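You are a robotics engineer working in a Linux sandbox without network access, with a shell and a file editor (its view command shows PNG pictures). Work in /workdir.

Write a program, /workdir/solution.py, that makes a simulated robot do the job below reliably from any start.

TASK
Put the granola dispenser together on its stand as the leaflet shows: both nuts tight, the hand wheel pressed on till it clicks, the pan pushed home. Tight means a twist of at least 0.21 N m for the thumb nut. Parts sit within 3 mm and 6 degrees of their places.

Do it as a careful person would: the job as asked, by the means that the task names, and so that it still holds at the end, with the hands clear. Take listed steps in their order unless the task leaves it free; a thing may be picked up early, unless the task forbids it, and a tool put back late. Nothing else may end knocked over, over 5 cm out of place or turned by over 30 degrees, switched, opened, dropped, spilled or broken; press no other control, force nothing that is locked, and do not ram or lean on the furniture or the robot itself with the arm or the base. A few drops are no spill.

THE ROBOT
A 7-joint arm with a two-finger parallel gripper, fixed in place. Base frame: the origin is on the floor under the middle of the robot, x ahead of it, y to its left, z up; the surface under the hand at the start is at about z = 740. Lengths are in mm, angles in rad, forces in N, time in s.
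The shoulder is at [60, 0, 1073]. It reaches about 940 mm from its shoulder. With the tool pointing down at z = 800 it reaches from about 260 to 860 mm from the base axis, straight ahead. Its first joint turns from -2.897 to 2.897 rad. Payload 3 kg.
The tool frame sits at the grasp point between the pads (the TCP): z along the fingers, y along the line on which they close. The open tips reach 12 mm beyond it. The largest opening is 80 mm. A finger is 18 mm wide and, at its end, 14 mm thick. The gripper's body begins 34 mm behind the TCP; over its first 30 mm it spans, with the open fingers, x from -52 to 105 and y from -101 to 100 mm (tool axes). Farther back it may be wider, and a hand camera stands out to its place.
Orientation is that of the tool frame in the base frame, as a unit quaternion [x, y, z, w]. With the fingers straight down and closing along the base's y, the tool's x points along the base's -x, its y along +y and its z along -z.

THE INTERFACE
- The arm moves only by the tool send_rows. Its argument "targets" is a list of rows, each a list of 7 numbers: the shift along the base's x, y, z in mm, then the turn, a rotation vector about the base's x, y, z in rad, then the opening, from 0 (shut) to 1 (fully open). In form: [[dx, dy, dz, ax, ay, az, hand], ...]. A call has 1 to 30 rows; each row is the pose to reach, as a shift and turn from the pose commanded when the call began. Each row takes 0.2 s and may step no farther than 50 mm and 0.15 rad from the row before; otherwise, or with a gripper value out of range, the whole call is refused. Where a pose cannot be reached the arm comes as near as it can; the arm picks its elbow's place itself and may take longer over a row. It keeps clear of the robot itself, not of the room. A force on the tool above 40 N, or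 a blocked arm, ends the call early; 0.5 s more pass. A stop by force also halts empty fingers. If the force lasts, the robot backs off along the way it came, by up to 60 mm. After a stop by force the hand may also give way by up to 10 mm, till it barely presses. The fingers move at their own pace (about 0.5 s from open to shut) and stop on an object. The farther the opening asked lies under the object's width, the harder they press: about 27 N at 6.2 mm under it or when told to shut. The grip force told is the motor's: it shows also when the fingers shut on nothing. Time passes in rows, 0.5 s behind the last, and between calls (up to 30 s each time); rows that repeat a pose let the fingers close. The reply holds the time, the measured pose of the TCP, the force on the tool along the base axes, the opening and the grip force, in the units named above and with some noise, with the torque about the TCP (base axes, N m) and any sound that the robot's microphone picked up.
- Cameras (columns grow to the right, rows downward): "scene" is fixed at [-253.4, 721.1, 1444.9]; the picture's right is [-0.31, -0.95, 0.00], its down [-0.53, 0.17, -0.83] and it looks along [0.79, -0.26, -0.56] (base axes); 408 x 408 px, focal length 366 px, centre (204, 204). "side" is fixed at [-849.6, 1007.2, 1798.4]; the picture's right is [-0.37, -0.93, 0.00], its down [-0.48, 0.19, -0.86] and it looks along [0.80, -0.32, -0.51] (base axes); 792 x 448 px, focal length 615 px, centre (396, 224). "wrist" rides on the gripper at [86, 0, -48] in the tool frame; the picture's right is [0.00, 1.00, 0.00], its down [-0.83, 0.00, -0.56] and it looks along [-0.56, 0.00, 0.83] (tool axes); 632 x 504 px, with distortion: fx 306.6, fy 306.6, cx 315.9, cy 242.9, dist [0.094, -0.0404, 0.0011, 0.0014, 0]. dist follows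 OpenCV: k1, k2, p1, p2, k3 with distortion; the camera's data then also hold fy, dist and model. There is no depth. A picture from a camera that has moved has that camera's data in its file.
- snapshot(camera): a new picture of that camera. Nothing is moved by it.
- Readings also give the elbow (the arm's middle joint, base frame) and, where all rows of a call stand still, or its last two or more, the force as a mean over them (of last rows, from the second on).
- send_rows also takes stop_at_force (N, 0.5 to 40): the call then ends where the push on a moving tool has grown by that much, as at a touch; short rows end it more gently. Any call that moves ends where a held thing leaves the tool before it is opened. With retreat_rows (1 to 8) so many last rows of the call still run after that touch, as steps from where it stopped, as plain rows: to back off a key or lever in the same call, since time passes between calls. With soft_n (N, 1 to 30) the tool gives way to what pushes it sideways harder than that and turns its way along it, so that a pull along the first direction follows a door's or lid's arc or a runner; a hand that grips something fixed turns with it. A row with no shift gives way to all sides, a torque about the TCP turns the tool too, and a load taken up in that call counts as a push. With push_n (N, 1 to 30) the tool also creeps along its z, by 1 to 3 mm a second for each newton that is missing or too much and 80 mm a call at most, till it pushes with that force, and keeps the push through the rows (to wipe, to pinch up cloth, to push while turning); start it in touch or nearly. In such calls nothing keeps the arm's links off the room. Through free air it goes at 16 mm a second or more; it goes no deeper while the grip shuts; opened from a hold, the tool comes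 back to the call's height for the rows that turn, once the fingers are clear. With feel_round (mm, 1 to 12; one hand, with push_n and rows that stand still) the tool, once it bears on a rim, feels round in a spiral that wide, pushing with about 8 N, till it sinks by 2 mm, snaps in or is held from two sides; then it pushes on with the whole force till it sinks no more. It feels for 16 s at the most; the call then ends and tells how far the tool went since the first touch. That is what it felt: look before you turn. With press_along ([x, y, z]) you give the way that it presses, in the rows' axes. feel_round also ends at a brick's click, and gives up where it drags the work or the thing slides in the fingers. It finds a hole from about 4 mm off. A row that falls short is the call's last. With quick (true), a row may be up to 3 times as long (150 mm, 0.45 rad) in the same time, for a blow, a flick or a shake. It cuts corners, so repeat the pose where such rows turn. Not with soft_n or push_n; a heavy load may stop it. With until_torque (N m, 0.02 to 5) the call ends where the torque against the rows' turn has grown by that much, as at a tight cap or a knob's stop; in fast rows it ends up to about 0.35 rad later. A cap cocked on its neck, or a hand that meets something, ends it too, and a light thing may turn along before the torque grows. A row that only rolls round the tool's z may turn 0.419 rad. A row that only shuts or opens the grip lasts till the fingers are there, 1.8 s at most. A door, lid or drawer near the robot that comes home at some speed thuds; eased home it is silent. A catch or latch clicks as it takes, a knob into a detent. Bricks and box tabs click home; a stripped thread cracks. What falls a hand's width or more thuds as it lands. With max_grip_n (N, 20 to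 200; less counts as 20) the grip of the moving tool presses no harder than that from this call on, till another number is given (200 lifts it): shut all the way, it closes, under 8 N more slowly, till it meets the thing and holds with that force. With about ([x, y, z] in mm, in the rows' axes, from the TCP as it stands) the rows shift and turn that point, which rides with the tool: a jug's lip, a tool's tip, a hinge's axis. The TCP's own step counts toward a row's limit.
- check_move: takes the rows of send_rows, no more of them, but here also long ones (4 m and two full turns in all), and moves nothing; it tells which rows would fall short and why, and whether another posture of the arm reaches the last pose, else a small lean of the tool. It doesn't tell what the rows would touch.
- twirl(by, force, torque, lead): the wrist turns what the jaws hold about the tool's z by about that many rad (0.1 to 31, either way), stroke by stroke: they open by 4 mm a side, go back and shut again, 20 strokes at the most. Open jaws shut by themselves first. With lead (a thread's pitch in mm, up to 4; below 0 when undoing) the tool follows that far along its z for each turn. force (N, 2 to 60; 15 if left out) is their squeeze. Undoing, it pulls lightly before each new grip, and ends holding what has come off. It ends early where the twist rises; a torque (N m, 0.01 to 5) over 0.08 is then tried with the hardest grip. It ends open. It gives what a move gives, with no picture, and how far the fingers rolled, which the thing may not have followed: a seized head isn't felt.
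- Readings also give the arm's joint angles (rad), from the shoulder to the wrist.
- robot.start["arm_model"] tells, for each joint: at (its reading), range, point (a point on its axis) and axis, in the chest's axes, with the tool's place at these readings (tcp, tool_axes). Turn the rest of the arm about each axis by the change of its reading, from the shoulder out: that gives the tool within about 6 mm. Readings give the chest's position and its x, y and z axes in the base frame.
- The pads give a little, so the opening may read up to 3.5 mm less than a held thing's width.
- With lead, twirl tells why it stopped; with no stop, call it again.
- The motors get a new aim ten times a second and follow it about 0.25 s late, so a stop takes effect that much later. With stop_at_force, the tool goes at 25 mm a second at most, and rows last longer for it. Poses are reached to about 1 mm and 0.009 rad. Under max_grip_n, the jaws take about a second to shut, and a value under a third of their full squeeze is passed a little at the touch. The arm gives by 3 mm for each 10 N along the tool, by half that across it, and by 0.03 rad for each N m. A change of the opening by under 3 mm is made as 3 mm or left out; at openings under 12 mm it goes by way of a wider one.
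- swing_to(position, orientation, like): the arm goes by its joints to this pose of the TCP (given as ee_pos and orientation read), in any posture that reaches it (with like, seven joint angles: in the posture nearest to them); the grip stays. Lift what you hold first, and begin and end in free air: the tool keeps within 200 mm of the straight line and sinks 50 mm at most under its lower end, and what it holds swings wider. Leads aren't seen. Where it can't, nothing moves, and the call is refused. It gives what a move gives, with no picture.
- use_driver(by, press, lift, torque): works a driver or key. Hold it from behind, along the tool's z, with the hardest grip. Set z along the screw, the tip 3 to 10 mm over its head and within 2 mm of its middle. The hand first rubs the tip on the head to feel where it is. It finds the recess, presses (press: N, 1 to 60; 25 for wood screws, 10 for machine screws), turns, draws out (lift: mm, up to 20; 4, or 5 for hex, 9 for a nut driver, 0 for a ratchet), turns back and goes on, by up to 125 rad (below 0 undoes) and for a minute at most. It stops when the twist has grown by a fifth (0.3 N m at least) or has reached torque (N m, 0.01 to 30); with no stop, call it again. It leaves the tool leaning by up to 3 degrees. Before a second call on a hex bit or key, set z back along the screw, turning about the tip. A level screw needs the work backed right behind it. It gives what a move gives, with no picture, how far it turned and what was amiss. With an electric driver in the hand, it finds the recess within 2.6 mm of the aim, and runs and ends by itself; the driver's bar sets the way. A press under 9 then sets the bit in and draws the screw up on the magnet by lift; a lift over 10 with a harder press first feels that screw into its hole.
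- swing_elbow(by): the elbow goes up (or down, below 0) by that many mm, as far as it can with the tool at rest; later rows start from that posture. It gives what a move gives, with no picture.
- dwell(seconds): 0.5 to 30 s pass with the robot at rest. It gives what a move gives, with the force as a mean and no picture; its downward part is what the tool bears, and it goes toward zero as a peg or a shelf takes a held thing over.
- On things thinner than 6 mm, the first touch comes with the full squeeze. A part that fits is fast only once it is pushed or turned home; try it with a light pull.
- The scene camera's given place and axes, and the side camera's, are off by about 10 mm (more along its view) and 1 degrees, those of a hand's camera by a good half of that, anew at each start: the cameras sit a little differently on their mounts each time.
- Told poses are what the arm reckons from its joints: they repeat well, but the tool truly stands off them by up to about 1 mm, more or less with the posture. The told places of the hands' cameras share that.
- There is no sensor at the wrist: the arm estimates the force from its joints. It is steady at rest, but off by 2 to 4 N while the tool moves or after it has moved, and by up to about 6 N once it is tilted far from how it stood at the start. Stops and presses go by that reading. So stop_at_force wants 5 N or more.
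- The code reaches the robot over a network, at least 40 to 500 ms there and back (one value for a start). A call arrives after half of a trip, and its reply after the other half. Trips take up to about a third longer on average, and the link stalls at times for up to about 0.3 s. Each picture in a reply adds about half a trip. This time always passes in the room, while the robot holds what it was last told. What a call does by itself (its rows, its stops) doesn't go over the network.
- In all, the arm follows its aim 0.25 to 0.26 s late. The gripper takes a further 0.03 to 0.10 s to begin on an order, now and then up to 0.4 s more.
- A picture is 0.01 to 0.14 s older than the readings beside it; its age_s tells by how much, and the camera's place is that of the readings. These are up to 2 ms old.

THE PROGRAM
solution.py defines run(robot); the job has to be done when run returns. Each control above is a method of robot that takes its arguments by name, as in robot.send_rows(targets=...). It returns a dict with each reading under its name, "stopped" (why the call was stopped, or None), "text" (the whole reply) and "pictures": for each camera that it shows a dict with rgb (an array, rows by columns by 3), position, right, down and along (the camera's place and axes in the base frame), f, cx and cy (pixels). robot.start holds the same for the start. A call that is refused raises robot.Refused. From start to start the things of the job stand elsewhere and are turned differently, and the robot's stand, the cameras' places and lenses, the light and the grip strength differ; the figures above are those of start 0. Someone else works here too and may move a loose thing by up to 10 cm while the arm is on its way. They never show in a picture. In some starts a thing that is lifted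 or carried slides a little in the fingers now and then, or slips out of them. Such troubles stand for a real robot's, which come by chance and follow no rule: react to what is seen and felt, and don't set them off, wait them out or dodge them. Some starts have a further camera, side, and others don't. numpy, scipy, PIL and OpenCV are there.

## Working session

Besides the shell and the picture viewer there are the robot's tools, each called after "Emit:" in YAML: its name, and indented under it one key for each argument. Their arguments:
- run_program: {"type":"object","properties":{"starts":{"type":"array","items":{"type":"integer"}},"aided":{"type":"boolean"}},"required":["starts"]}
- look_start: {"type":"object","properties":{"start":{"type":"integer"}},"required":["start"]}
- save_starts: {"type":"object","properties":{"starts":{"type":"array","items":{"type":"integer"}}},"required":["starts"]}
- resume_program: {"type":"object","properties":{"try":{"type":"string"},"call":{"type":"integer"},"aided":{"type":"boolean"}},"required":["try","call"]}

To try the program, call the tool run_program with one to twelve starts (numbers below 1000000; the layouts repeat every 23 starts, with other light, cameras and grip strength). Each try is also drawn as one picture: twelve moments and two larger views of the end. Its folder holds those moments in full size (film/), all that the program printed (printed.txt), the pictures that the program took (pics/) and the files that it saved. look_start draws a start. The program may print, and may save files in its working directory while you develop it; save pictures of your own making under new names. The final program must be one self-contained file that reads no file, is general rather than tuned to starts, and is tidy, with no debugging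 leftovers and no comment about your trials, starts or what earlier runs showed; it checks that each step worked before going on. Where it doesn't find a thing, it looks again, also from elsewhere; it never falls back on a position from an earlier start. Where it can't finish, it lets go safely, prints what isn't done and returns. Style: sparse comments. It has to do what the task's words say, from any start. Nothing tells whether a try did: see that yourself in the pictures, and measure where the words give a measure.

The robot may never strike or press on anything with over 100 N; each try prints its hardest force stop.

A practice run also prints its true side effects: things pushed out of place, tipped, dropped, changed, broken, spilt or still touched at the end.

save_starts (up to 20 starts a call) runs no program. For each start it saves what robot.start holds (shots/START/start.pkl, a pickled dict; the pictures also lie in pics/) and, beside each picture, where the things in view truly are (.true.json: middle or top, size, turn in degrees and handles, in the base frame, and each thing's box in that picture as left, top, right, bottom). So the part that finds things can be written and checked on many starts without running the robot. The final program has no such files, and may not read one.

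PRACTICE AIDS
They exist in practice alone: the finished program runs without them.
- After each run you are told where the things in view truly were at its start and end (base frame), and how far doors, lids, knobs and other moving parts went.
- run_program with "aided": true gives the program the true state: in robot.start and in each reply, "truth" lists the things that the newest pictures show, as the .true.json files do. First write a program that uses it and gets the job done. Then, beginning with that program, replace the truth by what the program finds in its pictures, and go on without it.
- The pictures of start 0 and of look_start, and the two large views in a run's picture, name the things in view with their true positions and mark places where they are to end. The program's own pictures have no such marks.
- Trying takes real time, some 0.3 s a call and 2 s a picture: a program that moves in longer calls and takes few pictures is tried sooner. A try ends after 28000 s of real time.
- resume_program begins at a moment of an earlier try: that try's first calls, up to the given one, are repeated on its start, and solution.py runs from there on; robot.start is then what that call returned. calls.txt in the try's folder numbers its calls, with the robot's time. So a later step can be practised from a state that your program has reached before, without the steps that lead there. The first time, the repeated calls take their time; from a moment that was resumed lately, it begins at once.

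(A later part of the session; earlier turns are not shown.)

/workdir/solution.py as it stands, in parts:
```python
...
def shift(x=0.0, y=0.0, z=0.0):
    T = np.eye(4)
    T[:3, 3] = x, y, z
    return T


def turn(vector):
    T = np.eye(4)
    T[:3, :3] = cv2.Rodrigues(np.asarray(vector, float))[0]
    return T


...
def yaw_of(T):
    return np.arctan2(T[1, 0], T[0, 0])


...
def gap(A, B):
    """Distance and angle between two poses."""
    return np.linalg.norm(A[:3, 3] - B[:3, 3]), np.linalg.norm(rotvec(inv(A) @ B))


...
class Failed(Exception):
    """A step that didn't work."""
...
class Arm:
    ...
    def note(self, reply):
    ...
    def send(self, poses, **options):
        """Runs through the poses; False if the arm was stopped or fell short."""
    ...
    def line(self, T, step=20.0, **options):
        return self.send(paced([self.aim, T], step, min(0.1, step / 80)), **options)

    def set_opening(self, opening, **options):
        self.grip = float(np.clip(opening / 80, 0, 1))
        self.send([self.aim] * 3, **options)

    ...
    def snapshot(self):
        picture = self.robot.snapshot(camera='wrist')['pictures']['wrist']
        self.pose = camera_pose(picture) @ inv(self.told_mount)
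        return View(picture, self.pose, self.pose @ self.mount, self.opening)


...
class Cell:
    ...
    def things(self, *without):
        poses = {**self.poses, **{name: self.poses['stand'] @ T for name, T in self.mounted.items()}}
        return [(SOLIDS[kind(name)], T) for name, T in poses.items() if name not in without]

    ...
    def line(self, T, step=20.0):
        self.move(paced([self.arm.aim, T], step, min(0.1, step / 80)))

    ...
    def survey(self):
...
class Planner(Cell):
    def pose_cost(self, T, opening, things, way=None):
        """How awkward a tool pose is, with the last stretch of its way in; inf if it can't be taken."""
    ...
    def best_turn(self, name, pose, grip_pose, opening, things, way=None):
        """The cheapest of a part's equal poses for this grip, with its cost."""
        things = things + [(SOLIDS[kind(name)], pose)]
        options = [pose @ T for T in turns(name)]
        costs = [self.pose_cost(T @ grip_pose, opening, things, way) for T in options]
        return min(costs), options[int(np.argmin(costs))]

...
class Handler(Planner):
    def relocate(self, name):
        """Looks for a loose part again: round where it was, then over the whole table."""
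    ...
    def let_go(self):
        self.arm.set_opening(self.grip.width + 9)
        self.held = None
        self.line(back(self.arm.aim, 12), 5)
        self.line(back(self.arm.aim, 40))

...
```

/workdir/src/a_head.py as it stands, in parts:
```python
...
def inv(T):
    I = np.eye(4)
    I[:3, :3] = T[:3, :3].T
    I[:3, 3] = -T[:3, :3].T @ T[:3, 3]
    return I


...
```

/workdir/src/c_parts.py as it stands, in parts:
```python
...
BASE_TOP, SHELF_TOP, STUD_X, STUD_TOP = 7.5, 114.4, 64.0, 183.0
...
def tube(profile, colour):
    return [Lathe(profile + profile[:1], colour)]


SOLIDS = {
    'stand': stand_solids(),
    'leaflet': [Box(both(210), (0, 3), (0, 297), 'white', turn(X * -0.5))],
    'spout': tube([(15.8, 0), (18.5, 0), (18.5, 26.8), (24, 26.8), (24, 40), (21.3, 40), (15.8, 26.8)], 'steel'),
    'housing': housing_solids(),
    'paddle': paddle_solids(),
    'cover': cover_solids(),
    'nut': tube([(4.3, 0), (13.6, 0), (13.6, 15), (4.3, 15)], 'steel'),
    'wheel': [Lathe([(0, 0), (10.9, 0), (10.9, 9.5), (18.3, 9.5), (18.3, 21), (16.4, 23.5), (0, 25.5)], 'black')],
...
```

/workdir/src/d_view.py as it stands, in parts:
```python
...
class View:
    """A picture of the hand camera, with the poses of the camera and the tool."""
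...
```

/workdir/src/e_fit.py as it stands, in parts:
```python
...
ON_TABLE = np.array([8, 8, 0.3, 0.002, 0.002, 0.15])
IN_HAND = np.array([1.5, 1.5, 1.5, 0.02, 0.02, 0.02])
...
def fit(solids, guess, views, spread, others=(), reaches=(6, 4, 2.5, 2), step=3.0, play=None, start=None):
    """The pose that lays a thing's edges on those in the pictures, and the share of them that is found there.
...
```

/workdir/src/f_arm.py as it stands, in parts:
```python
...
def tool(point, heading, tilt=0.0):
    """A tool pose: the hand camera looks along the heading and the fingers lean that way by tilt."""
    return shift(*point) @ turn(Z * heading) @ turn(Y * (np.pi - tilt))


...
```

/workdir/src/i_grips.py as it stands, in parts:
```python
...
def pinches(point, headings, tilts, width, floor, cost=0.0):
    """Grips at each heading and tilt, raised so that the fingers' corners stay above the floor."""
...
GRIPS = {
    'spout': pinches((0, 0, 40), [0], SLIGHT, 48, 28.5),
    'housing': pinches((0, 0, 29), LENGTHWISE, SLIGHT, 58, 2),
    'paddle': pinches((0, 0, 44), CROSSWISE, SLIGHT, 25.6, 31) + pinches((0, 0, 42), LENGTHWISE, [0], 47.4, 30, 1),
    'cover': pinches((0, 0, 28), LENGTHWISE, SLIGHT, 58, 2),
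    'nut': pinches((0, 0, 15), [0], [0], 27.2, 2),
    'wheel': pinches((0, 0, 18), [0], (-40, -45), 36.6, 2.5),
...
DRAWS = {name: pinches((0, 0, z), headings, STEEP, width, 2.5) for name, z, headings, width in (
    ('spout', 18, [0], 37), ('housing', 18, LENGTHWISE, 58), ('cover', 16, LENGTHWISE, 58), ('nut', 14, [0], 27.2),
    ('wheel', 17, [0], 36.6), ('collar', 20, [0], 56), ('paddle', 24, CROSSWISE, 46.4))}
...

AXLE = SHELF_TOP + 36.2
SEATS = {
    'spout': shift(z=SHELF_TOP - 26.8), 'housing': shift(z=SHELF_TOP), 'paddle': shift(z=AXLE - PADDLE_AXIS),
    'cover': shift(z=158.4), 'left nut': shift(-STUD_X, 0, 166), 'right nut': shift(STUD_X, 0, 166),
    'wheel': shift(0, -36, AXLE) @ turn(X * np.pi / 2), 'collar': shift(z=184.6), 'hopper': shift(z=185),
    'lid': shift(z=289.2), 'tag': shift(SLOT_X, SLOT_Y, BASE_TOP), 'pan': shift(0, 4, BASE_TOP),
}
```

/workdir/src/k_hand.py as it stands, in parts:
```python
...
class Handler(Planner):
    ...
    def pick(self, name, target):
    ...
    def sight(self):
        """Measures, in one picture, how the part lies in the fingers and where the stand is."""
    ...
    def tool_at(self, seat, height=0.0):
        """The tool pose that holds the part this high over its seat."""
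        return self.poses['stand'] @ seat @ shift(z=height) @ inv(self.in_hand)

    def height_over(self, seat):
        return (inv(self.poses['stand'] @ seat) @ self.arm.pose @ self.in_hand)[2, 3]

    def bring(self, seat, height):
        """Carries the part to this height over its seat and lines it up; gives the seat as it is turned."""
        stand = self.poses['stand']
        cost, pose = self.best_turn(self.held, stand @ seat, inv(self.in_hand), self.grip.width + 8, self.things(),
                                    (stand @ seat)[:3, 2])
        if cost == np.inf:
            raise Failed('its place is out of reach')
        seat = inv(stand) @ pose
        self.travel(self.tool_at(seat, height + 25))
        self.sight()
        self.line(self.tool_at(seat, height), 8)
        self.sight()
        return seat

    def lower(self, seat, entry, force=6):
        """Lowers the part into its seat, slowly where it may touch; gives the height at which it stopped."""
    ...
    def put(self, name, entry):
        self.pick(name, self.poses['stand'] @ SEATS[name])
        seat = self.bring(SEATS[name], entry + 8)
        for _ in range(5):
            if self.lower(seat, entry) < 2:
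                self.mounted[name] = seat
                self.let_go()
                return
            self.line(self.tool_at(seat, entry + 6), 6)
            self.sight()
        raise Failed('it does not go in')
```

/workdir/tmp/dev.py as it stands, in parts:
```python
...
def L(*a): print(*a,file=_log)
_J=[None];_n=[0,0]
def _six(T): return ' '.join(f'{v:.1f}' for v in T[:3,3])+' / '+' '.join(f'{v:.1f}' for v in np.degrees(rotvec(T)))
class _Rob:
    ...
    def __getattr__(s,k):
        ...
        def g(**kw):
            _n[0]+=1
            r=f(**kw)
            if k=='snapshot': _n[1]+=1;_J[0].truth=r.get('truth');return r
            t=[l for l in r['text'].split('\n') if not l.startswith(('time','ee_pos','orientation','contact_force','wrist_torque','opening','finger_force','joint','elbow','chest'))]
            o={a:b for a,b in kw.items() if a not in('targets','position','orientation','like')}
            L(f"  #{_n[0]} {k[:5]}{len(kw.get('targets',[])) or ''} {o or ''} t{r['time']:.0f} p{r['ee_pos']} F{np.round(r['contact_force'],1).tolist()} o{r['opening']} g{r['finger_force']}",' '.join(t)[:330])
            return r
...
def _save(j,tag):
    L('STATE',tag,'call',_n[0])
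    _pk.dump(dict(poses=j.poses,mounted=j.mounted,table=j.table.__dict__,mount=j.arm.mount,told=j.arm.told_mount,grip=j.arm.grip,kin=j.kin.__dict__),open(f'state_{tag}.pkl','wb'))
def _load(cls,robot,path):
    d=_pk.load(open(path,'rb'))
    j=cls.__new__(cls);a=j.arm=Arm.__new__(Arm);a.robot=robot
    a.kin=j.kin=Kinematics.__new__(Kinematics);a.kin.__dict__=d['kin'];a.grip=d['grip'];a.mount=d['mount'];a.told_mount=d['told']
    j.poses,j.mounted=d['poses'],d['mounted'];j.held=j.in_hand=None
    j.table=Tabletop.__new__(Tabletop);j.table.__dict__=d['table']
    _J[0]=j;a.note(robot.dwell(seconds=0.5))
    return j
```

View /workdir/tmp/a.png

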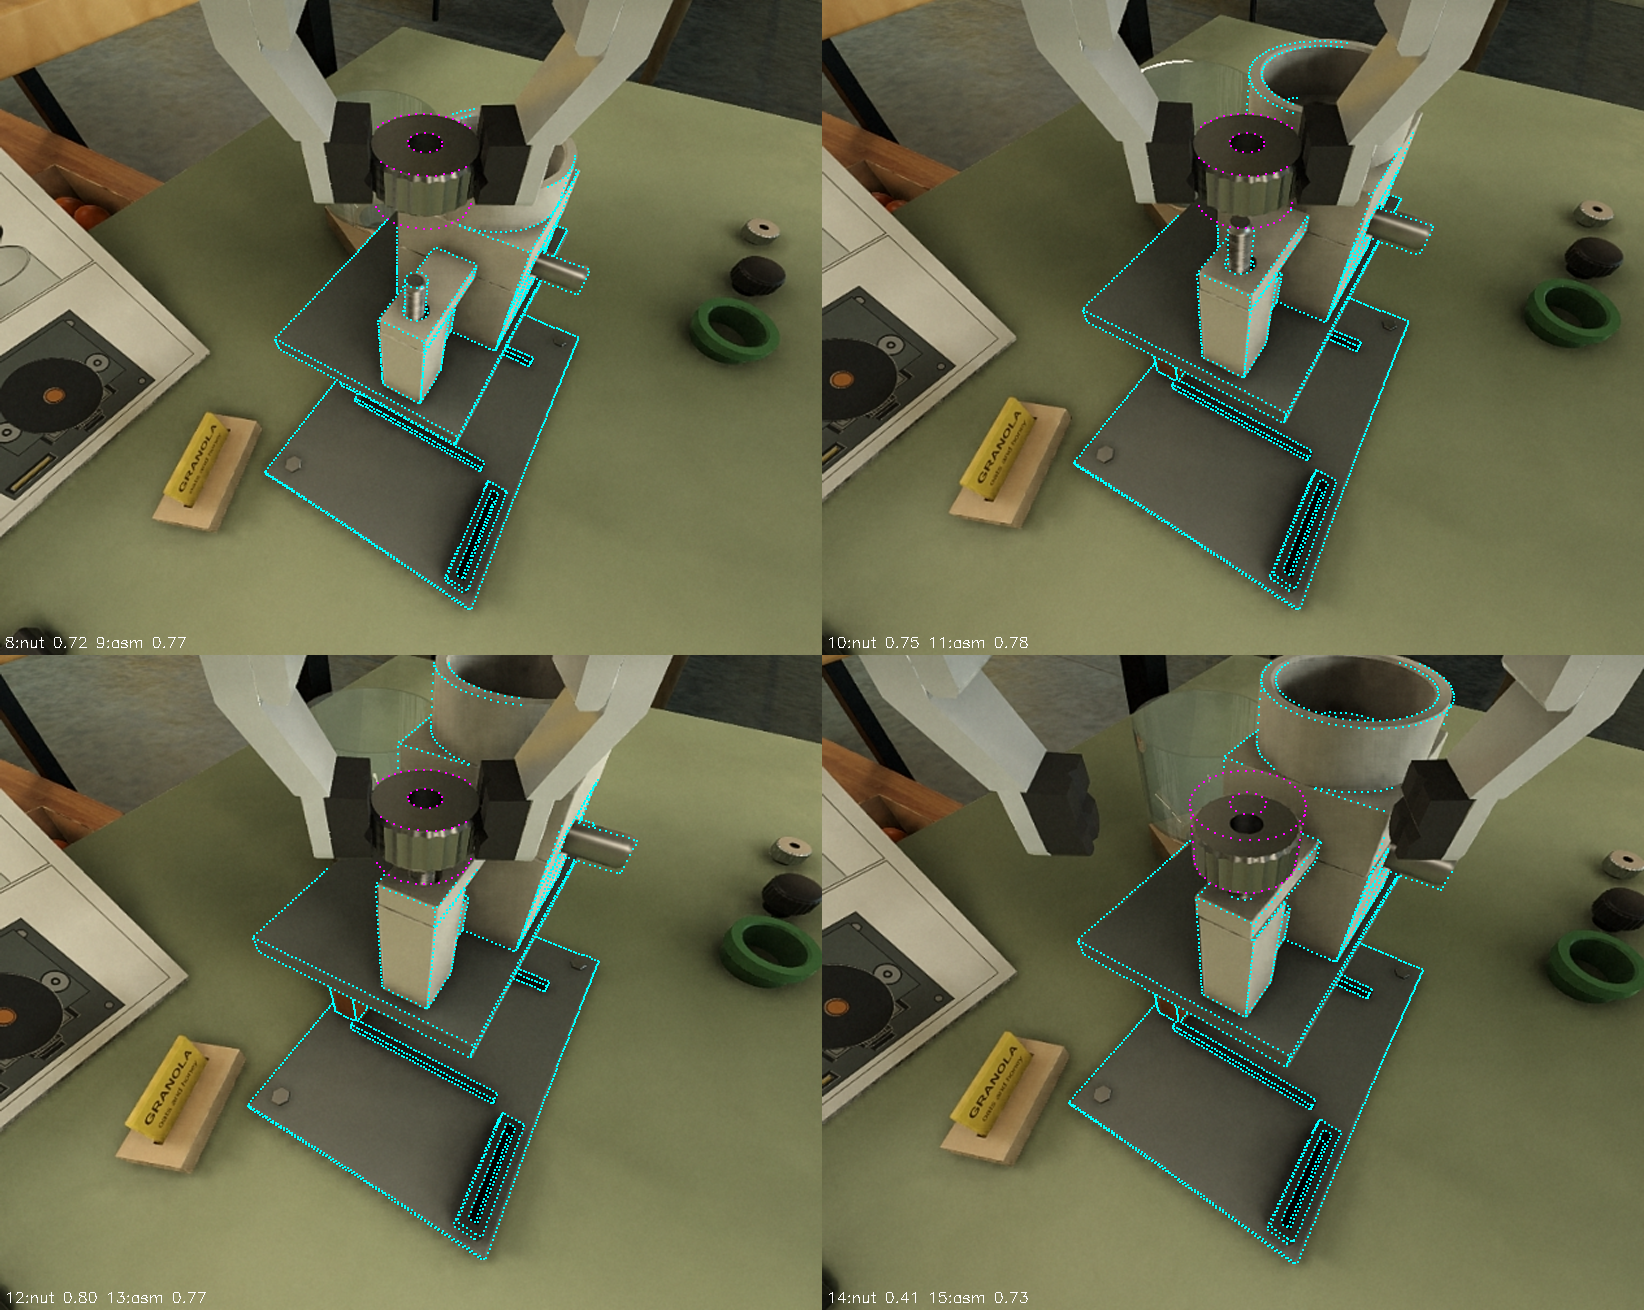

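```bash
cd /workdir; python3 - <<'E'
import json,glob
f=sorted(glob.glob('shots/1/pics/*scene.true.json'))[0]
d=json.load(open(f))
for t in (d if isinstance(d,list) else d.get('things',d)): print(json.dumps(t)[:260])
import pickle,cv2,numpy as np
ims=[]
for n,(x0,y0) in ((8,(250,330)),(12,(250,320)),(14,(250,300))):
    im=pickle.load(open(f'runs/010_start1/v{n:03d}.pkl','rb'))['rgb'][y0:y0+110,x0:x0+110,::-1][::-1,::-1]
    ims.append(cv2.resize((255*(im/255.)**0.7).astype(np.uint8),None,fx=5,fy=5,interpolation=cv2.INTER_CUBIC))
cv2.imwrite('tmp/b.png',np.hstack(ims))
E
```

```text
{"name": "steel spout", "centre": [459.0, 342.0, 760.0], "size": [48.0, 48.0, 40.0], "yaw": -49.0, "tilt": 0, "foot_top_z": [740.0, 780.0], "box": [224, 251, 243, 271]}
{"name": "wheel housing", "centre": [305.0, 485.0, 762.0], "size": [150.0, 58.0, 44.0], "yaw": -54.0, "tilt": 0, "foot_top_z": [740.0, 784.0], "box": [144, 289, 200, 327]}
{"name": "housing cover", "centre": [356.0, 621.0, 760.0], "size": [150.0, 58.0, 40.0], "yaw": -30.0, "tilt": 0, "foot_top_z": [740.0, 780.0], "box": [105, 263, 149, 309]}
{"name": "paddle wheel", "centre": [490.0, 542.0, 761.0], "size": [47.0, 42.0, 84.0], "yaw": -65.0, "tilt": 90, "foot_top_z": [740.0, 782.0], "box": [154, 229, 174, 257]}
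{"name": "sealing collar", "centre": [625.0, 163.0, 751.0], "size": [56.0, 56.0, 23.0], "yaw": -60.0, "tilt": 0, "foot_top_z": [740.0, 763.0], "box": [288, 212, 308, 231]}
{"name": "clear hopper", "centre": [830.0, 411.0, 799.0], "size": [104.0, 104.0, 112.0], "yaw": -75.0, "tilt": 0, "foot_top_z": [743.0, 855.0], "box": [208, 128, 242, 165]}
{"name": "hopper lid", "centre": [923.0, 214.0, 756.0], "size": [108.0, 108.0, 32.0], "yaw": -76.0, "tilt": 0, "foot_top_z": [740.0, 772.0], "box": [268, 137, 299, 160]}
{"name": "spill pan", "centre": [507.0, 698.0, 748.0], "size": [90.0, 120.0, 16.0], "yaw": 45.0, "tilt": 0, "foot_top_z": [740.0, 756.0], "box": [89, 216, 134, 257]}
{"name": "granola name tag", "centre": [620.0, 575.0, 764.0], "size": [50.0, 4.0, 40.0], "yaw": -26.0, "tilt": 0, "foot_top_z": [744.0, 784.0], "box": [157, 195, 168, 213]}
{"name": "thumb nut", "centre": [725.0, 45.0, 747.0], "size": [29.0, 28.0, 15.0], "yaw": -54.0, "tilt": 0, "foot_top_z": [740.0, 755.0], "box": [331, 196, 341, 205]}
{"name": "thumb nut", "centre": [808.0, 121.0, 747.0], "size": [29.0, 28.0, 15.0], "yaw": -21.0, "tilt": 0, "foot_top_z": [740.0, 755.0], "box": [307, 173, 316, 181]}
{"name": "black hand wheel", "centre": [671.0, 100.0, 753.0], "size": [37.0, 37.0, 26.0], "yaw": -68.0, "tilt": 0, "foot_top_z": [740.0, 766.0], "box": [313, 205, 326, 217]}
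```

View /workdir/tmp/b.png

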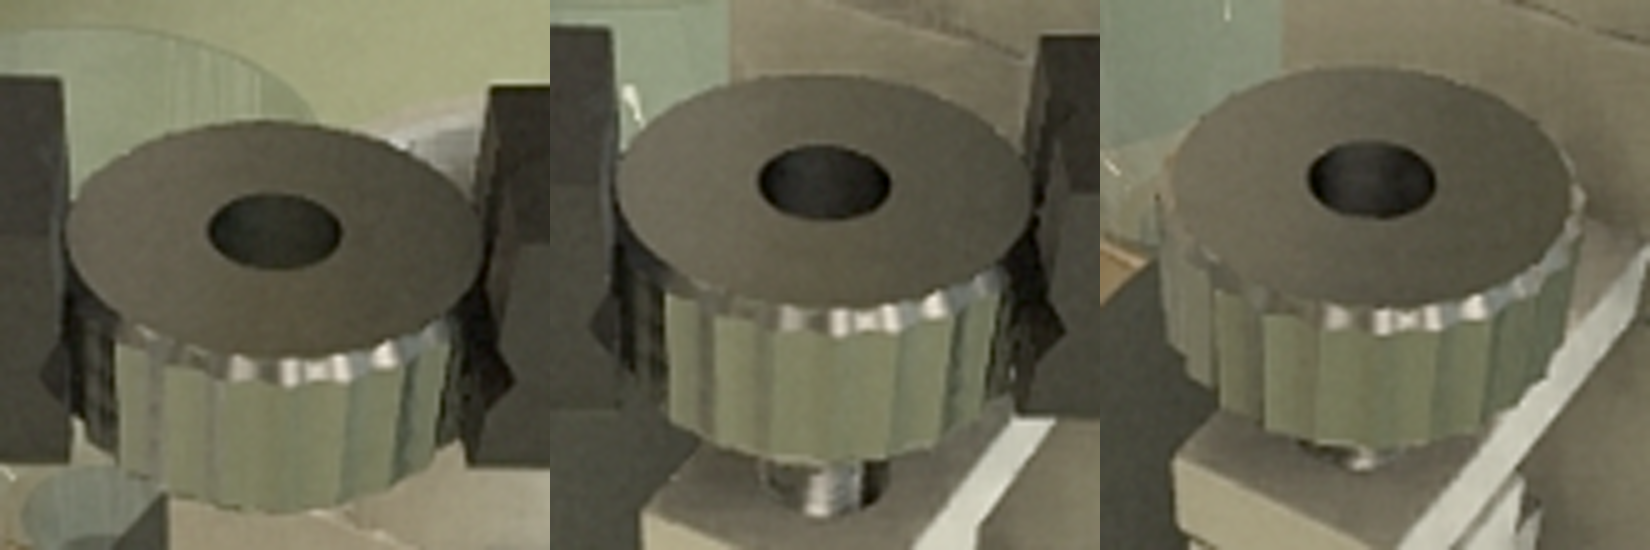

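```bash
cd /workdir; cat tmp/off.py | head -40; cat > tmp/n1.py <<'E'
import glob,pickle
exec(''.join(open(f).read() for f in sorted(glob.glob('/workdir/src/[a-z]_*.py'))))
def lv(p):
    v=View.__new__(View);v.__dict__=pickle.load(open(p,'rb'));v.image=v.rgb.astype(np.float32);return v
F=pickle.load(open('runs/010_start1/fits.pkl','rb'))
V={i:lv(f'runs/010_start1/v{F[i][1]:03d}.pkl') for i in (7,8,10,12)}
g=inv(GRIPS['nut'][0].pose)
for rt,ro,zb,rb in [(rt,ro,zb,rb) for rt in (13.0,13.3,13.6) for ro in (14,) for zb in (3.5,4,4.5,5,5.5) for rb in (4.1,4.3)]:
    S=tube([(rb,0),(8,0),(8,zb),(ro,zb),(ro,14),(rt,15),(rb,15)],'steel')
    out=[]
    for i in (8,10,12):
        P,q=fit(S,V[i].tool@g,[V[i]],IN_HAND,(),(10,6,4,3,2),1.5);out.append(f'{q:.2f} '+str(np.round((inv(g)@inv(V[i].tool)@P)[:3,3],1)))
    P,q=fit(S,F[7][2],[V[7]],ON_TABLE,(),(10,6,4,3,2),1.5)
    print(rt,ro,zb,rb,*out,f'{q:.2f}',np.round(P[:3,3],1))
E
python3 tmp/n1.py
```

```text
import pickle,glob,time,json,sys
for f in sorted(glob.glob('/workdir/src/[a-z]_*.py')): exec(compile(open(f).read(),f,'exec'))
NAMES={'steel spout':'spout','wheel housing':'housing','housing cover':'cover','paddle wheel':'paddle','sealing collar':'collar','clear hopper':'hopper','hopper lid':'lid','spill pan':'pan','granola name tag':'tag','thumb nut':'nut','black hand wheel':'wheel','draining block':'drainer','card block':'block'}
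def truth_poses(tr):
    out={}
    for t in tr:
        n=NAMES.get(t['name'])
        if not n: continue
        T=level(t['centre'][0],t['centre'][1],t['foot_top_z'][0],np.radians(t['yaw']))
        if n in('paddle','pan'): T=T@shift(y=10.3)
        if n in out: n+='2'
        out[n]=T
    if 'hopper' in out: out['drainer']=shift(z=-3)@out['hopper']
    if 'tag' in out: out['block']=shift(z=-4)@out['tag']
    return out
def survey(s):
    o,m=pickle.load(open(f'/workdir/runs/007_start{s}/survey.pkl','rb'))
    vs=[View(p,camera_pose(p)@inv(m),camera_pose(p),80) for p,_ in o]
    tr=json.load(open(glob.glob(f'/workdir/shots/{s}/pics/*side*.true.json')[0] if glob.glob(f'/workdir/shots/{s}/pics/*side*.true.json') else glob.glob(f'/workdir/shots/{s}/pics/*scene*.true.json')[0]))['things']
    return vs,truth_poses(tr)
STARTS=(0,2,3,5,6,7,10,13,16,17,21,22)
def moved(solids,T):
    import copy
    out=[]
    for s in solids:
        c=copy.copy(s);c.frame=T@s.frame;out.append(c)
    return out
def overlay(v,things,sc=1):
    im=cv2.resize(v.rgb[...,::-1],None,fx=sc,fy=sc,interpolation=cv2.INTER_CUBIC).copy()
    for i,(s,T) in enumerate(things):
        _,uv,_=outline(s,T,v,v.camera,things[:i]+things[i+1:],3 if sc==1 else 2)
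        for u in ((uv+.5)*sc).astype(int):
            if sc>1: cv2.circle(im,tuple(map(int,u)),1,(255,0,255),-1)
            else: im[u[1],u[0]]=(255,0,255)
    return im[::-1,::-1]
13.0 14 3.5 4.1 0.74 [0.8 0.1 0.2] 0.77 [0.5 0.  0.4] 0.77 [ 1.1  0.1 -0.1] 0.76 [806.6 120.8 740.2]
13.0 14 3.5 4.3 0.74 [1.  0.  0.1] 0.74 [0.9 0.  0.2] 0.76 [ 1.4  0.1 -0.2] 0.77 [806.7 120.8 740.2]
13.0 14 4 4.1 0.81 [ 2.   0.  -0.4] 0.77 [ 1.6 -0.  -0.1] 0.79 [ 1.4  0.1 -0.3] 0.77 [806.7 120.7 740.2]
13.0 14 4 4.3 0.81 [ 2.2 -0.  -0.5] 0.78 [ 1.8 -0.  -0.3] 0.79 [ 1.7  0.  -0.4] 0.77 [806.7 120.7 740.2]
13.0 14 4.5 4.1 0.92 [1.1 0.1 0. ] 0.88 [1.1 0.  0.1] 0.91 [ 1.1  0.1 -0.1] 0.81 [806.7 120.8 740.2]
13.0 14 4.5 4.3 0.91 [ 1.2  0.  -0. ] 0.87 [ 1.2  0.  -0. ] 0.90 [ 1.2  0.1 -0.2] 0.81 [806.7 120.8 740.2]
13.0 14 5 4.1 0.93 [-0.3  0.1  0.8] 0.88 [-0.2  0.1  0.7] 0.89 [-0.4  0.1  0.7] 0.85 [806.6 120.8 740.2]
13.0 14 5 4.3 0.94 [-0.2  0.1  0.7] 0.88 [-0.1  0.1  0.6] 0.89 [-0.3  0.1  0.6] 0.85 [806.7 120.8 740.2]
13.0 14 5.5 4.1 0.86 [-0.9  0.1  1.1] 0.84 [-1.   0.1  1.2] 0.81 [-0.9  0.1  0.9] 0.88 [806.5 120.8 740.3]
13.0 14 5.5 4.3 0.86 [-0.8  0.1  1. ] 0.84 [-0.9  0.1  1.1] 0.83 [-0.8  0.1  0.8] 0.88 [806.5 120.8 740.3]
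13.3 14 3.5 4.1 0.73 [ 1.4  0.  -0.2] 0.77 [ 1.1 -0.  -0.1] 0.77 [ 1.5  0.  -0.4] 0.77 [806.9 120.7 740. ]
13.3 14 3.5 4.3 0.74 [ 1.6 -0.  -0.3] 0.77 [ 1.3 -0.  -0.2] 0.77 [ 1.6  0.  -0.5] 0.77 [806.9 120.7 739.9]
13.3 14 4 4.1 0.81 [ 2.4 -0.  -0.7] 0.81 [ 1.9 -0.1 -0.5] 0.86 [ 2.  -0.  -0.7] 0.77 [806.9 120.7 739.9]
13.3 14 4 4.3 0.83 [ 2.5 -0.1 -0.8] 0.79 [ 2.  -0.1 -0.5] 0.87 [ 2.1 -0.  -0.8] 0.78 [806.9 120.7 739.9]
13.3 14 4.5 4.1 0.90 [ 1.2  0.  -0.1] 0.89 [ 1.3 -0.  -0.2] 0.92 [ 1.2  0.  -0.3] 0.81 [806.9 120.7 740. ]
13.3 14 4.5 4.3 0.91 [ 1.3  0.  -0.2] 0.90 [ 1.4 -0.  -0.2] 0.91 [ 1.3  0.  -0.3] 0.82 [806.9 120.7 739.9]
13.3 14 5 4.1 0.91 [-0.   0.1  0.5] 0.88 [-0.   0.1  0.5] 0.90 [-0.3  0.1  0.5] 0.86 [806.8 120.8 739.9]
13.3 14 5 4.3 0.89 [0.1 0.1 0.4] 0.89 [0.1 0.1 0.4] 0.89 [-0.2  0.1  0.4] 0.87 [806.8 120.8 739.9]
13.3 14 5.5 4.1 0.86 [-0.7  0.1  0.8] 0.83 [-0.9  0.1  0.9] 0.81 [-0.8  0.1  0.7] 0.87 [806.7 120.8 740. ]
13.3 14 5.5 4.3 0.85 [-0.5  0.1  0.8] 0.82 [-0.8  0.1  0.9] 0.81 [-0.7  0.1  0.7] 0.86 [806.7 120.8 740. ]
13.6 14 3.5 4.1 0.70 [ 3.1 -0.1 -1.2] 0.67 [ 2.6 -0.2 -0.9] 0.68 [ 2.3 -0.1 -1. ] 0.71 [807.1 120.4 739.9]
13.6 14 3.5 4.3 0.72 [ 3.2 -0.1 -1.2] 0.72 [ 2.7 -0.1 -1. ] 0.71 [ 2.6 -0.  -1.1] 0.73 [807.1 120.4 739.9]
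13.6 14 4 4.1 0.89 [ 2.6 -0.1 -0.9] 0.81 [ 2.4 -0.1 -0.8] 0.88 [ 2.5 -0.1 -1.1] 0.73 [807.2 120.5 739.8]
13.6 14 4 4.3 0.90 [ 2.6 -0.1 -1. ] 0.84 [ 2.5 -0.1 -0.9] 0.89 [ 2.6 -0.1 -1.1] 0.74 [807.2 120.5 739.8]
13.6 14 4.5 4.1 0.91 [ 1.2 -0.  -0.2] 0.86 [ 1.3 -0.1 -0.3] 0.90 [ 1.1 -0.1 -0.3] 0.75 [807.2 120.5 739.9]
13.6 14 4.5 4.3 0.91 [ 1.3  0.  -0.3] 0.88 [ 1.4 -0.  -0.4] 0.88 [ 1.2 -0.  -0.4] 0.79 [807.2 120.5 739.9]
13.6 14 5 4.1 0.85 [0.1 0.1 0.3] 0.82 [ 0.3 -0.   0.2] 0.85 [-0.2  0.   0.3] 0.78 [807.  120.5 739.9]
13.6 14 5 4.3 0.84 [0.2 0.1 0.3] 0.84 [ 0.3 -0.   0.2] 0.85 [-0.1  0.1  0.3] 0.76 [807.  120.5 739.9]
13.6 14 5.5 4.1 0.82 [-0.6  0.1  0.7] 0.75 [-0.8  0.1  0.8] 0.76 [-0.7  0.1  0.6] 0.72 [806.8 120.5 740. ]
13.6 14 5.5 4.3 0.79 [-0.5  0.1  0.6] 0.78 [-0.8  0.   0.8] 0.75 [-0.5  0.1  0.5] 0.73 [806.8 120.5 740. ]
```

```bash
cd /workdir; python3 - <<'E'
import re
p='src/c_parts.py';s=open(p).read()
s=s.replace("""'nut': tube([(4.3, 0), (13.6, 0), (13.6, 15), (4.3, 15)], 'steel'),""","""'nut': tube([(4.2, 0), (8, 0), (8, 5), (14.1, 5), (14.1, 14), (13.2, 15), (4.2, 15)], 'steel'),""")
open(p,'w').write(s)
p='src/i_grips.py';s=open(p).read()
s=s.replace("pinches((0, 0, 15), [0], [0], 27.2, 2)","pinches((0, 0, 16), [0], [0], 28, 2)").replace("('nut', 14, [0], 27.2)","('nut', 14, [0], 28)")
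s=s.replace("AXLE = SHELF_TOP + 36.2","AXLE = SHELF_TOP + 37.5")
open(p,'w').write(s)
p='src/k_hand.py';s=open(p).read()
s=s.replace('''    def bring(self, seat, height):
        """Carries the part to this height over its seat and lines it up; gives the seat as it is turned."""
        stand = self.poses['stand']
        cost, pose = self.best_turn(self.held, stand @ seat, inv(self.in_hand), self.grip.width + 8, self.things(),
                                    (stand @ seat)[:3, 2])
        if cost == np.inf:
            raise Failed('its place is out of reach')
        seat = inv(stand) @ pose
        self.travel''','''    def turned_seat(self, seat):
        """The seat, turned as suits the held part best."""
        stand = self.poses['stand']
        cost, pose = self.best_turn(self.held, stand @ seat, inv(self.in_hand), self.grip.width + 8, self.things(),
                                    (stand @ seat)[:3, 2])
        if cost == np.inf:
            raise Failed('its place is out of reach')
        return inv(stand) @ pose

    def bring(self, seat, height):
        """Carries the part to this height over its seat and lines it up."""
        self.travel''').replace('''        self.sight()
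        return seat
''','''        self.sight()
''').replace("        seat = self.bring(SEATS[name], entry + 8)\n","        seat = self.turned_seat(SEATS[name])\n        self.bring(seat, entry + 8)\n")
open(p,'w').write(s)
p='tmp/dev.py';s=open(p).read()
s=s.replace(""" o{r['opening']} g{r['finger_force']}\"""",""" T{r['wrist_torque']} o{r['opening']} g{r['finger_force']}\"""")
open(p,'w').write(s)
E
cat > tmp/run1.py <<'E'

def run(robot):
    j=_load(Handler,_Rob(robot),'/workdir/runs/010_start1/state_cover.pkl');arm=j.arm
    try:
        n='left nut';SW=0.87
        j.pick(n,j.poses['stand']@SEATS[n])
        def cost(m): return max(j.pose_cost(j.tool_at(m@turn(Z*a)),36,j.things()) for a in (-SW,0,SW))
        ms=[SEATS[n]@turn(Z*a) for a in (0,np.pi)];L([cost(m) for m in ms]);m=min(ms,key=cost)
        seat=m@turn(Z*SW)
        j.bring(seat,25)
        h=j.lower(seat,17)
        arm.set_opening(0,max_grip_n=20)
        for k in range(40):
            ok=arm.send([j.tool_at(m@turn(Z*a),h) for a in np.linspace(SW,-SW,14)[1:]],until_torque=0.25)
            a=yaw_of(inv(j.poses['stand']@m)@arm.pose@j.in_hand)
            L('stroke',k,ok,round(a,2),round(j.height_over(m),2))
            if not ok: break
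            h-=1.25*2*SW/2/np.pi
            arm.set_opening(36);j.in_hand=inv(j.grip.pose)
            arm.send([j.tool_at(m@turn(Z*a),h) for a in np.linspace(-SW,SW,14)[1:]])
            if k%4==0:
                v=arm.snapshot()
                P,q=fit(SOLIDS['nut'],j.poses['stand']@m@shift(z=h),[v],np.array([.3,.3,3,.002,.002,.002]),j.things(),(10,6,4,3,2),1.5)
                h=(inv(j.poses['stand']@m)@P)[2,3];L('nut h',h)
                j.line(j.tool_at(seat,h))
            arm.set_opening(0)
        arm.note(arm.robot.dwell(seconds=1))
        arm.set_opening(36)
        _save(j,'nut1')
    except Exception: L(_tb.format_exc());print('failed')
E
cat src/[a-z]_*.py tmp/dev.py tmp/run1.py > solution.py; sed -n 118,122p runs/010_start1/calls.txt
```

```text
118 256.2 s send_rows
119 257.5 s send_rows
120 259.3 s send_rows
121 261.4 s send_rows
122 265.2 s send_rows
```

Emit:
resume_program:
  try: "010_start1"
  call: 120

```text
start 1: the program ran to its end; ended at 309 s after 26 calls; force stops 3, the hardest at 71 N; side effects: granola housing was dropped, not set down; granola wheel was dropped, not set down; granola cover was dropped, not set down; picture: runs/011_start1/film.png
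truly, at the start (base frame, mm): steel spout middle [459.0, 342.0, 760.0], turned -49.0 degrees; wheel housing middle [305.0, 485.0, 762.0], turned -54.0 degrees; housing cover middle [356.0, 621.0, 760.0], turned -30.0 degrees; paddle wheel middle [490.0, 542.0, 761.0], turned -65.0 degrees; sealing collar middle [625.0, 163.0, 751.0], turned -60.0 degrees; clear hopper middle [830.0, 411.0, 799.0], turned -75.0 degrees; hopper lid middle [923.0, 214.0, 756.0], turned -76.0 degrees; spill pan middle [507.0, 698.0, 748.0], turned 45.0 degrees; granola name tag middle [620.0, 575.0, 764.0], turned -26.0 degrees; thumb nut middle [725.0, 45.0, 747.0], turned -54.0 degrees; thumb nut middle [808.0, 121.0, 747.0], turned -21.0 degrees; black hand wheel middle [671.0, 100.0, 753.0], turned -68.0 degrees
truly, at the end (base frame, mm): steel spout middle [640.0, 400.0, 847.0], turned -95.0 degrees; wheel housing middle [837.0, 268.0, 769.0], turned -74.0 degrees; housing cover middle [441.0, 212.0, 760.0], turned -103.0 degrees; paddle wheel middle [732.0, 255.0, 761.0], turned -90.0 degrees; sealing collar middle [625.0, 163.0, 751.0], turned -60.0 degrees; clear hopper middle [831.0, 414.0, 799.0], turned -73.0 degrees; hopper lid middle [925.0, 213.0, 756.0], turned -75.0 degrees; spill pan middle [507.0, 698.0, 748.0], turned 45.0 degrees; granola name tag middle [620.0, 575.0, 764.0], turned -26.0 degrees; thumb nut middle [725.0, 45.0, 747.0], turned -54.0 degrees; thumb nut middle [595.0, 445.0, 922.0], turned 21.0 degrees; black hand wheel middle [671.0, 100.0, 753.0], turned -68.0 degrees; card block middle [620.0, 575.0, 747.0], turned -26.0 degrees; draining block middle [830.0, 413.0, 751.0], turned -76.0 degrees; granola dispenser leaflet middle [647.0, 798.0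, 873.0], turned -47.0 degrees
failed
```

```bash
cd /workdir; d=$(ls -d runs/* | tail -1); echo $d; grep -v "send_3 " $d/log.txt | cut -c1-230
```

```text
runs/011_start1
  #1 dwell {'seconds': 0.5} t259 p[736.5, 365.5, 1082.3] F[0.9, -0.1, -1.0] T[0.13, 0.08, -0.06] o67.0 g0.1 mean force: [0.92, -0.08, -0.94] stops so far: 3, the hardest at 71 N
pick left nut
grasp left nut left nut
  #3 send_12  t264 p[807.2, 121.0, 816.0] F[-0.2, 1.1, -0.3] T[-0.11, 0.1, 0.09] o44.2 g0.0 stops so far: 3, the hardest at 71 N
    fit0 nut q0.85 d 0.0 -0.3 0.0 / 0.0 -0.0 0.0
  #6 send_6 {'stop_at_force': 8} t268 p[806.8, 121.1, 786.4] F[0.6, 0.5, -0.1] T[-0.05, -0.08, 0.12] o44.2 g0.1 stops so far: 3, the hardest at 71 N
  #7 send_13 {'stop_at_force': 7} t271 p[806.7, 121.1, 755.4] F[-1.1, 0.2, 0.2] T[0.02, -0.21, 0.26] o44.2 g0.2 stops so far: 3, the hardest at 71 N
grasp -> (True, 't0/a0 w28')
  #9 send_4  t274 p[807.4, 120.9, 769.6] F[-0.3, 0.9, -1.7] T[-0.07, -0.08, 0.06] o27.0 g39.7 stops so far: 3, the hardest at 71 N
  #10 send_6  t276 p[806.9, 121.0, 814.8] F[-0.2, 0.1, -2.7] T[0.14, -0.06, -0.08] o27.0 g39.6 stops so far: 3, the hardest at 71 N
[inf, np.float64(1.0618818598041289)]
  #11 send_30  t284 p[484.6, 263.6, 971.3] F[0.4, -1.4, -0.1] T[0.28, -0.07, 0.06] o27.0 g39.7 stops so far: 3, the hardest at 71 N
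  #12 send_14  t287 p[593.9, 443.6, 971.5] F[-0.5, -0.2, -1.1] T[0.03, -0.22, -0.12] o27.0 g40.0 stops so far: 3, the hardest at 71 N
sight
    fit1 nut q0.89 d -0.2 0.1 0.4 / 0.1 -0.2 0.0
    fit2 asm q0.26 d -0.0 -0.1 0.1 / -0.0 -0.0 -0.1
sight -> in hand -0.2 0.1 0.4 / 0.1 -0.2 0.0 stand 639.7 399.6 739.8 / 0.2 0.1 -44.8
  #14 send_4  t289 p[594.2, 443.6, 946.4] F[-0.6, 0.2, -0.4] T[0.15, -0.13, 0.12] o27.0 g40.4 stops so far: 3, the hardest at 71 N
sight
    fit3 nut q0.88 d 0.0 0.0 -0.0 / -0.0 -0.0 0.0
    fit4 asm q0.31 d 0.1 0.3 -0.1 / -0.0 -0.0 -0.0
sight -> in hand -0.2 0.1 0.4 / 0.1 -0.3 -0.0 stand 639.7 399.6 739.8 / 0.2 0.1 -44.8
lower 17
  #16 send_2  t291 p[594.4, 443.8, 942.0] F[0.0, -1.2, -0.5] T[0.19, -0.07, 0.18] o27.0 g39.6 stops so far: 3, the hardest at 71 N
  #17 send_16 {'stop_at_force': 6} t293 p[594.2, 443.8, 940.0] F[0.5, -0.8, 0.0] T[0.14, -0.05, 0.08] o27.0 g39.6 stops so far: 3, the hardest at 71 N stopped in row 6: the force on the tool changed by as much as was asked; the co
  #18 send_15 {'stop_at_force': 6} t295 p[593.8, 443.7, 940.1] F[-0.6, -0.4, -0.5] T[0.19, 0.01, 0.05] o27.0 g39.8 stops so far: 3, the hardest at 71 N stopped in row 5: the force on the tool changed by as much as was asked; the c
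lower -> (np.float64(18.54353048223065), '0.1 0.3 18.5 / 0.1 -0.2 -0.3')
  #20 send_13 {'until_torque': 0.25} t300 p[593.9, 444.4, 939.8] F[-0.1, 0.9, -0.8] T[-0.04, -0.11, 0.05] o27.2 g21.3 stops so far: 3, the hardest at 71 N
stroke 0 True -0.87 18.24
  #22 send_13  t305 p[593.9, 444.2, 939.9] F[-0.1, 0.6, -0.3] T[0.0, -0.18, 0.09] o36.2 g0.2 stops so far: 3, the hardest at 71 N
    fit5 nut q0.23 d 0.4 -0.3 0.9 / 0.0 0.0 -0.0
nut h 19.08309096282119
  #24 send_1  t306 p[594.1, 444.2, 941.1] F[-0.4, 0.8, -1.2] T[0.01, -0.1, 0.01] o36.2 g0.2 stops so far: 3, the hardest at 71 N
  #26 send_13 {'until_torque': 0.25} t309 p[594.7, 442.2, 942.0] F[1.0, -2.4, 2.7] T[0.04, 0.11, -0.05] o12.3 g1.1 stops so far: 3, the hardest at 71 N stopped in row 5: the held thing left the tool; the commanded pose is now the 
Traceback (most recent call last):
  File "solution.py", line 1391, in run
    ok=arm.send([j.tool_at(m@turn(Z*a),h) for a in np.linspace(SW,-SW,14)[1:]],until_torque=0.25)
  File "solution.py", line 847, in send
    reply = self.note(self.robot.send_rows(targets=rows, **options))
  File "solution.py", line 838, in note
    raise Slipped('it slipped out of the fingers')
<run_path>.Slipped: it slipped out of the fingers
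```

```bash
cd /workdir; python3 - <<'E'
p='tmp/dev.py';s=open(p).read()
s=s.replace("'elbow','chest'))]","'elbow','chest','mean force','stops so far'))]")
s=s.replace("' '.join(t)[:330])","' '.join(t).replace('the force on the tool changed by as much as was asked','FORCE').replace(\"; the commanded pose now lies on the row's line, as far along as the tool got\",'').replace('; the commanded pose is now the measured one','')[:330])")
s=s.replace("_J[0]=j;a.note(robot.dwell(seconds=0.5))","_J[0]=j;a.note(robot.dwell(seconds=0.5));L('RESUME off by',gap(a.pose,d['pose']));assert gap(a.pose,d['pose'])[0]<8")
s=s.replace("dict(poses=j.poses,","dict(pose=j.arm.pose,poses=j.poses,")
open(p,'w').write(s)
E
cat > tmp/run1.py <<'E'

def attempt(j,name,f,*a):
    for k in range(4):
        try: f(name,*a);_save(j,name.replace(' ',''));return
        except Slipped:
            j.poses[name]=j.arm.pose@j.in_hand;j.held=None;j.relocate(name)
def nut(j,n):
    arm=j.arm;SW=0.87
    j.pick(n,j.poses['stand']@SEATS[n])
    def cost(m): return max(j.pose_cost(j.tool_at(m@turn(Z*a)),36,j.things()) for a in (-SW,0,SW))
    ms=[SEATS[n]@turn(Z*a) for a in (0,np.pi)];L([cost(m) for m in ms]);m=min(ms,key=cost)
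    seat=m@turn(Z*SW)
    j.bring(seat,25)
    for _ in range(4):
        h=j.lower(seat,17)
        if h<12: break
        j.line(j.tool_at(seat,23),6);j.sight()
    arm.set_opening(0,max_grip_n=20)
    def look(h):
        v=arm.snapshot()
        P,q=fit(SOLIDS['nut'],j.poses['stand']@m@shift(z=h),[v],np.array([.3,.3,3,.002,.002,.002]),j.things(),(10,6,4,3,2),1.5)
        h=(inv(j.poses['stand']@m)@P)[2,3];L('nut h',h);return h
    for k in range(40):
        ok=arm.send([j.tool_at(m@turn(Z*a),h) for a in np.linspace(SW,-SW,14)[1:]],until_torque=0.25)
        a=yaw_of(inv(j.poses['stand']@m)@arm.pose@j.in_hand)
        L('stroke',k,ok,round(a,2),round(j.height_over(m),2))
        if not ok and h<2: break
        h-=1.25*(SW-a)/2/np.pi
        arm.set_opening(36);j.in_hand=inv(j.grip.pose)
        arm.send([j.tool_at(m@turn(Z*a),h) for a in np.linspace(a,SW,14)[1:]])
        if k%4==0:
            h=look(h)
            j.line(j.tool_at(seat,h))
        arm.set_opening(0)
    arm.note(arm.robot.dwell(seconds=1))
    arm.set_opening(36,max_grip_n=200)
    h=look(h)
    j.line(j.tool_at(m,h))
    if n=='right nut':
        r=arm.note(arm.robot.twirl(by=1.0,force=15,torque=0.3,lead=1.25));L(r['text'])
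        arm.set_opening(36);look(h)
    j.mounted[n]=m;j.let_go()
def wheel(j,n):
    arm=j.arm
    j.pick(n,j.poses['stand']@SEATS[n]);seat=j.turned_seat(SEATS[n]);j.bring(seat,24)
    h=j.lower(seat,16);j.sight()
    if h<14:
        arm.send([j.tool_at(seat,x) for x in np.arange(h-1,-12,-1.)],stop_at_force=30);L('pressed',j.height_over(seat))
        arm.line(j.tool_at(seat,j.height_over(seat)+2),2);arm.aim=arm.pose
    j.sight();j.mounted[n]=inv(j.poses['stand'])@arm.pose@j.in_hand;L(_six(j.mounted[n]));j.let_go()
def run(robot):
    j=_J[0]=Handler(_Rob(robot))
    try:
        j.survey();_save(j,'survey')
        for n,e in (('spout',26.8),('housing',68.6),('paddle',29),('cover',24.6)): attempt(j,n,j.put,e)
        for n in ('left nut','right nut'): attempt(j,n,lambda n:nut(j,n))
        attempt(j,'wheel',lambda n:wheel(j,n))
    except Exception: L(_tb.format_exc());print('failed')
E
cat src/[a-z]_*.py tmp/dev.py tmp/run1.py > solution.py
```

```text
(no output)
```

Emit:
run_program:
  starts: [0]

```text
start 0: the program ran to its end; ended at 129 s after 72 calls; force stops 0; side effects: granola housing is still touched; picture: runs/012_start0/film.png
truly, at the start (base frame, mm): steel spout middle [435.0, 398.0, 760.0], turned -26.0 degrees; wheel housing middle [292.0, 566.0, 762.0], turned -76.0 degrees; housing cover middle [421.0, 612.0, 760.0], turned -34.0 degrees; paddle wheel middle [531.0, 539.0, 761.0], turned -32.0 degrees; sealing collar middle [629.0, 232.0, 751.0], turned -15.0 degrees; clear hopper middle [782.0, 279.0, 799.0], turned -37.0 degrees; hopper lid middle [887.0, 162.0, 756.0], turned -46.0 degrees; spill pan middle [474.0, 717.0, 748.0], turned 51.0 degrees; granola name tag middle [610.0, 590.0, 764.0], turned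 -32.0 degrees; thumb nut middle [703.0, 83.0, 747.0], turned -28.0 degrees; thumb nut middle [766.0, 72.0, 747.0], turned -66.0 degrees; black hand wheel middle [635.0, 108.0, 753.0], turned -43.0 degrees
truly, at the end (base frame, mm): steel spout middle [640.0, 400.0, 847.0], turned -70.0 degrees; wheel housing middle [641.0, 403.0, 951.0], turned -47.0 degrees; housing cover middle [421.0, 612.0, 760.0], turned -34.0 degrees; paddle wheel middle [531.0, 539.0, 761.0], turned -32.0 degrees; sealing collar middle [629.0, 232.0, 751.0], turned -15.0 degrees; clear hopper middle [782.0, 279.0, 799.0], turned -37.0 degrees; hopper lid middle [887.0, 162.0, 756.0], turned -46.0 degrees; spill pan middle [474.0, 717.0, 748.0], turned 51.0 degrees; granola name tag middle [610.0, 590.0, 764.0], turned -32.0 degrees; thumb nut middle [703.0, 83.0, 747.0], turned -28.0 degrees; thumb nut middle [766.0, 72.0, 747.0], turned -66.0 degrees; black hand wheel middle [635.0, 108.0, 753.0], turned -43.0 degrees; draining block middle [782.0, 279.0, 751.0], turned -37.0 degrees; card block middle [610.0, 590.0, 747.0], turned -32.0 degrees; granola dispenser leaflet middle [624.0, 823.0, 873.0], turned -48.0 degrees
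failed
```

```bash
cd /workdir; d=$(ls -d runs/* | tail -1); echo $d; grep -E "STATE|lower ->|heard|RAISED|seek|grasp ->|Error|draw" $d/log.txt | cut -c1-200; sed -n '/STATE cover/,/STATE leftnut/p' $d/log.txt | grep -E "until_t|nut h|dwell|^\[" | cut -c1-200
```

```text
runs/012_start0
    seek stand 0.79 640.0 408.1 740.4 / -0.1 -0.0 -44.6
    seek paddle 0.72 533.2 550.0 739.9 / -0.0 0.0 -31.1
    seek block 0.90 606.8 591.8 739.9 / -0.0 -0.0 147.7
    seek collar 0.73 627.1 235.2 739.5 / -0.0 -0.0 0.0
    seek drainer 0.72 780.5 282.3 738.3 / 0.0 0.1 53.0
    seek lid 0.83 884.8 166.2 739.6 / -0.0 0.0 0.0
    seek cover 0.81 418.7 612.7 739.7 / 0.0 0.0 146.0
    seek housing 0.80 289.7 567.1 740.0 / -0.0 0.0 104.5
    seek pan 0.75 463.1 724.4 739.9 / -0.0 -0.0 52.1
    seek spout 0.79 433.3 400.0 739.9 / 0.0 -0.0 -0.0
    seek wheel 0.77 634.5 111.4 739.8 / -0.0 0.0 0.0
    seek nut 0.79 764.8 75.9 739.9 / 0.0 -0.0 0.0
    seek nut 0.74 701.8 86.0 739.9 / 0.0 0.0 0.0
STATE survey call 16
grasp -> (True, 't0/a0 w48')
lower -> (np.float64(-0.07419076828948334), '0.2 0.5 -0.1 / -0.0 -0.1 0.0')
STATE spout call 34
grasp -> (True, 't0/a0 w58')
lower -> (np.float64(65.73679648256268), '-1.2 0.4 65.7 / 0.0 0.1 0.2')
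lower -> (np.float64(64.93070987668314), '-0.6 -0.0 64.9 / 0.0 0.4 0.0')
lower -> (np.float64(71.30359492160423), '0.9 0.3 71.3 / 0.1 -0.0 -0.3')
lower -> (np.float64(68.64142442813068), '0.4 -0.8 68.6 / 0.1 -0.5 0.3')
lower -> (np.float64(69.08931223686562), '-0.7 0.0 69.1 / 0.1 0.0 -0.0')
```

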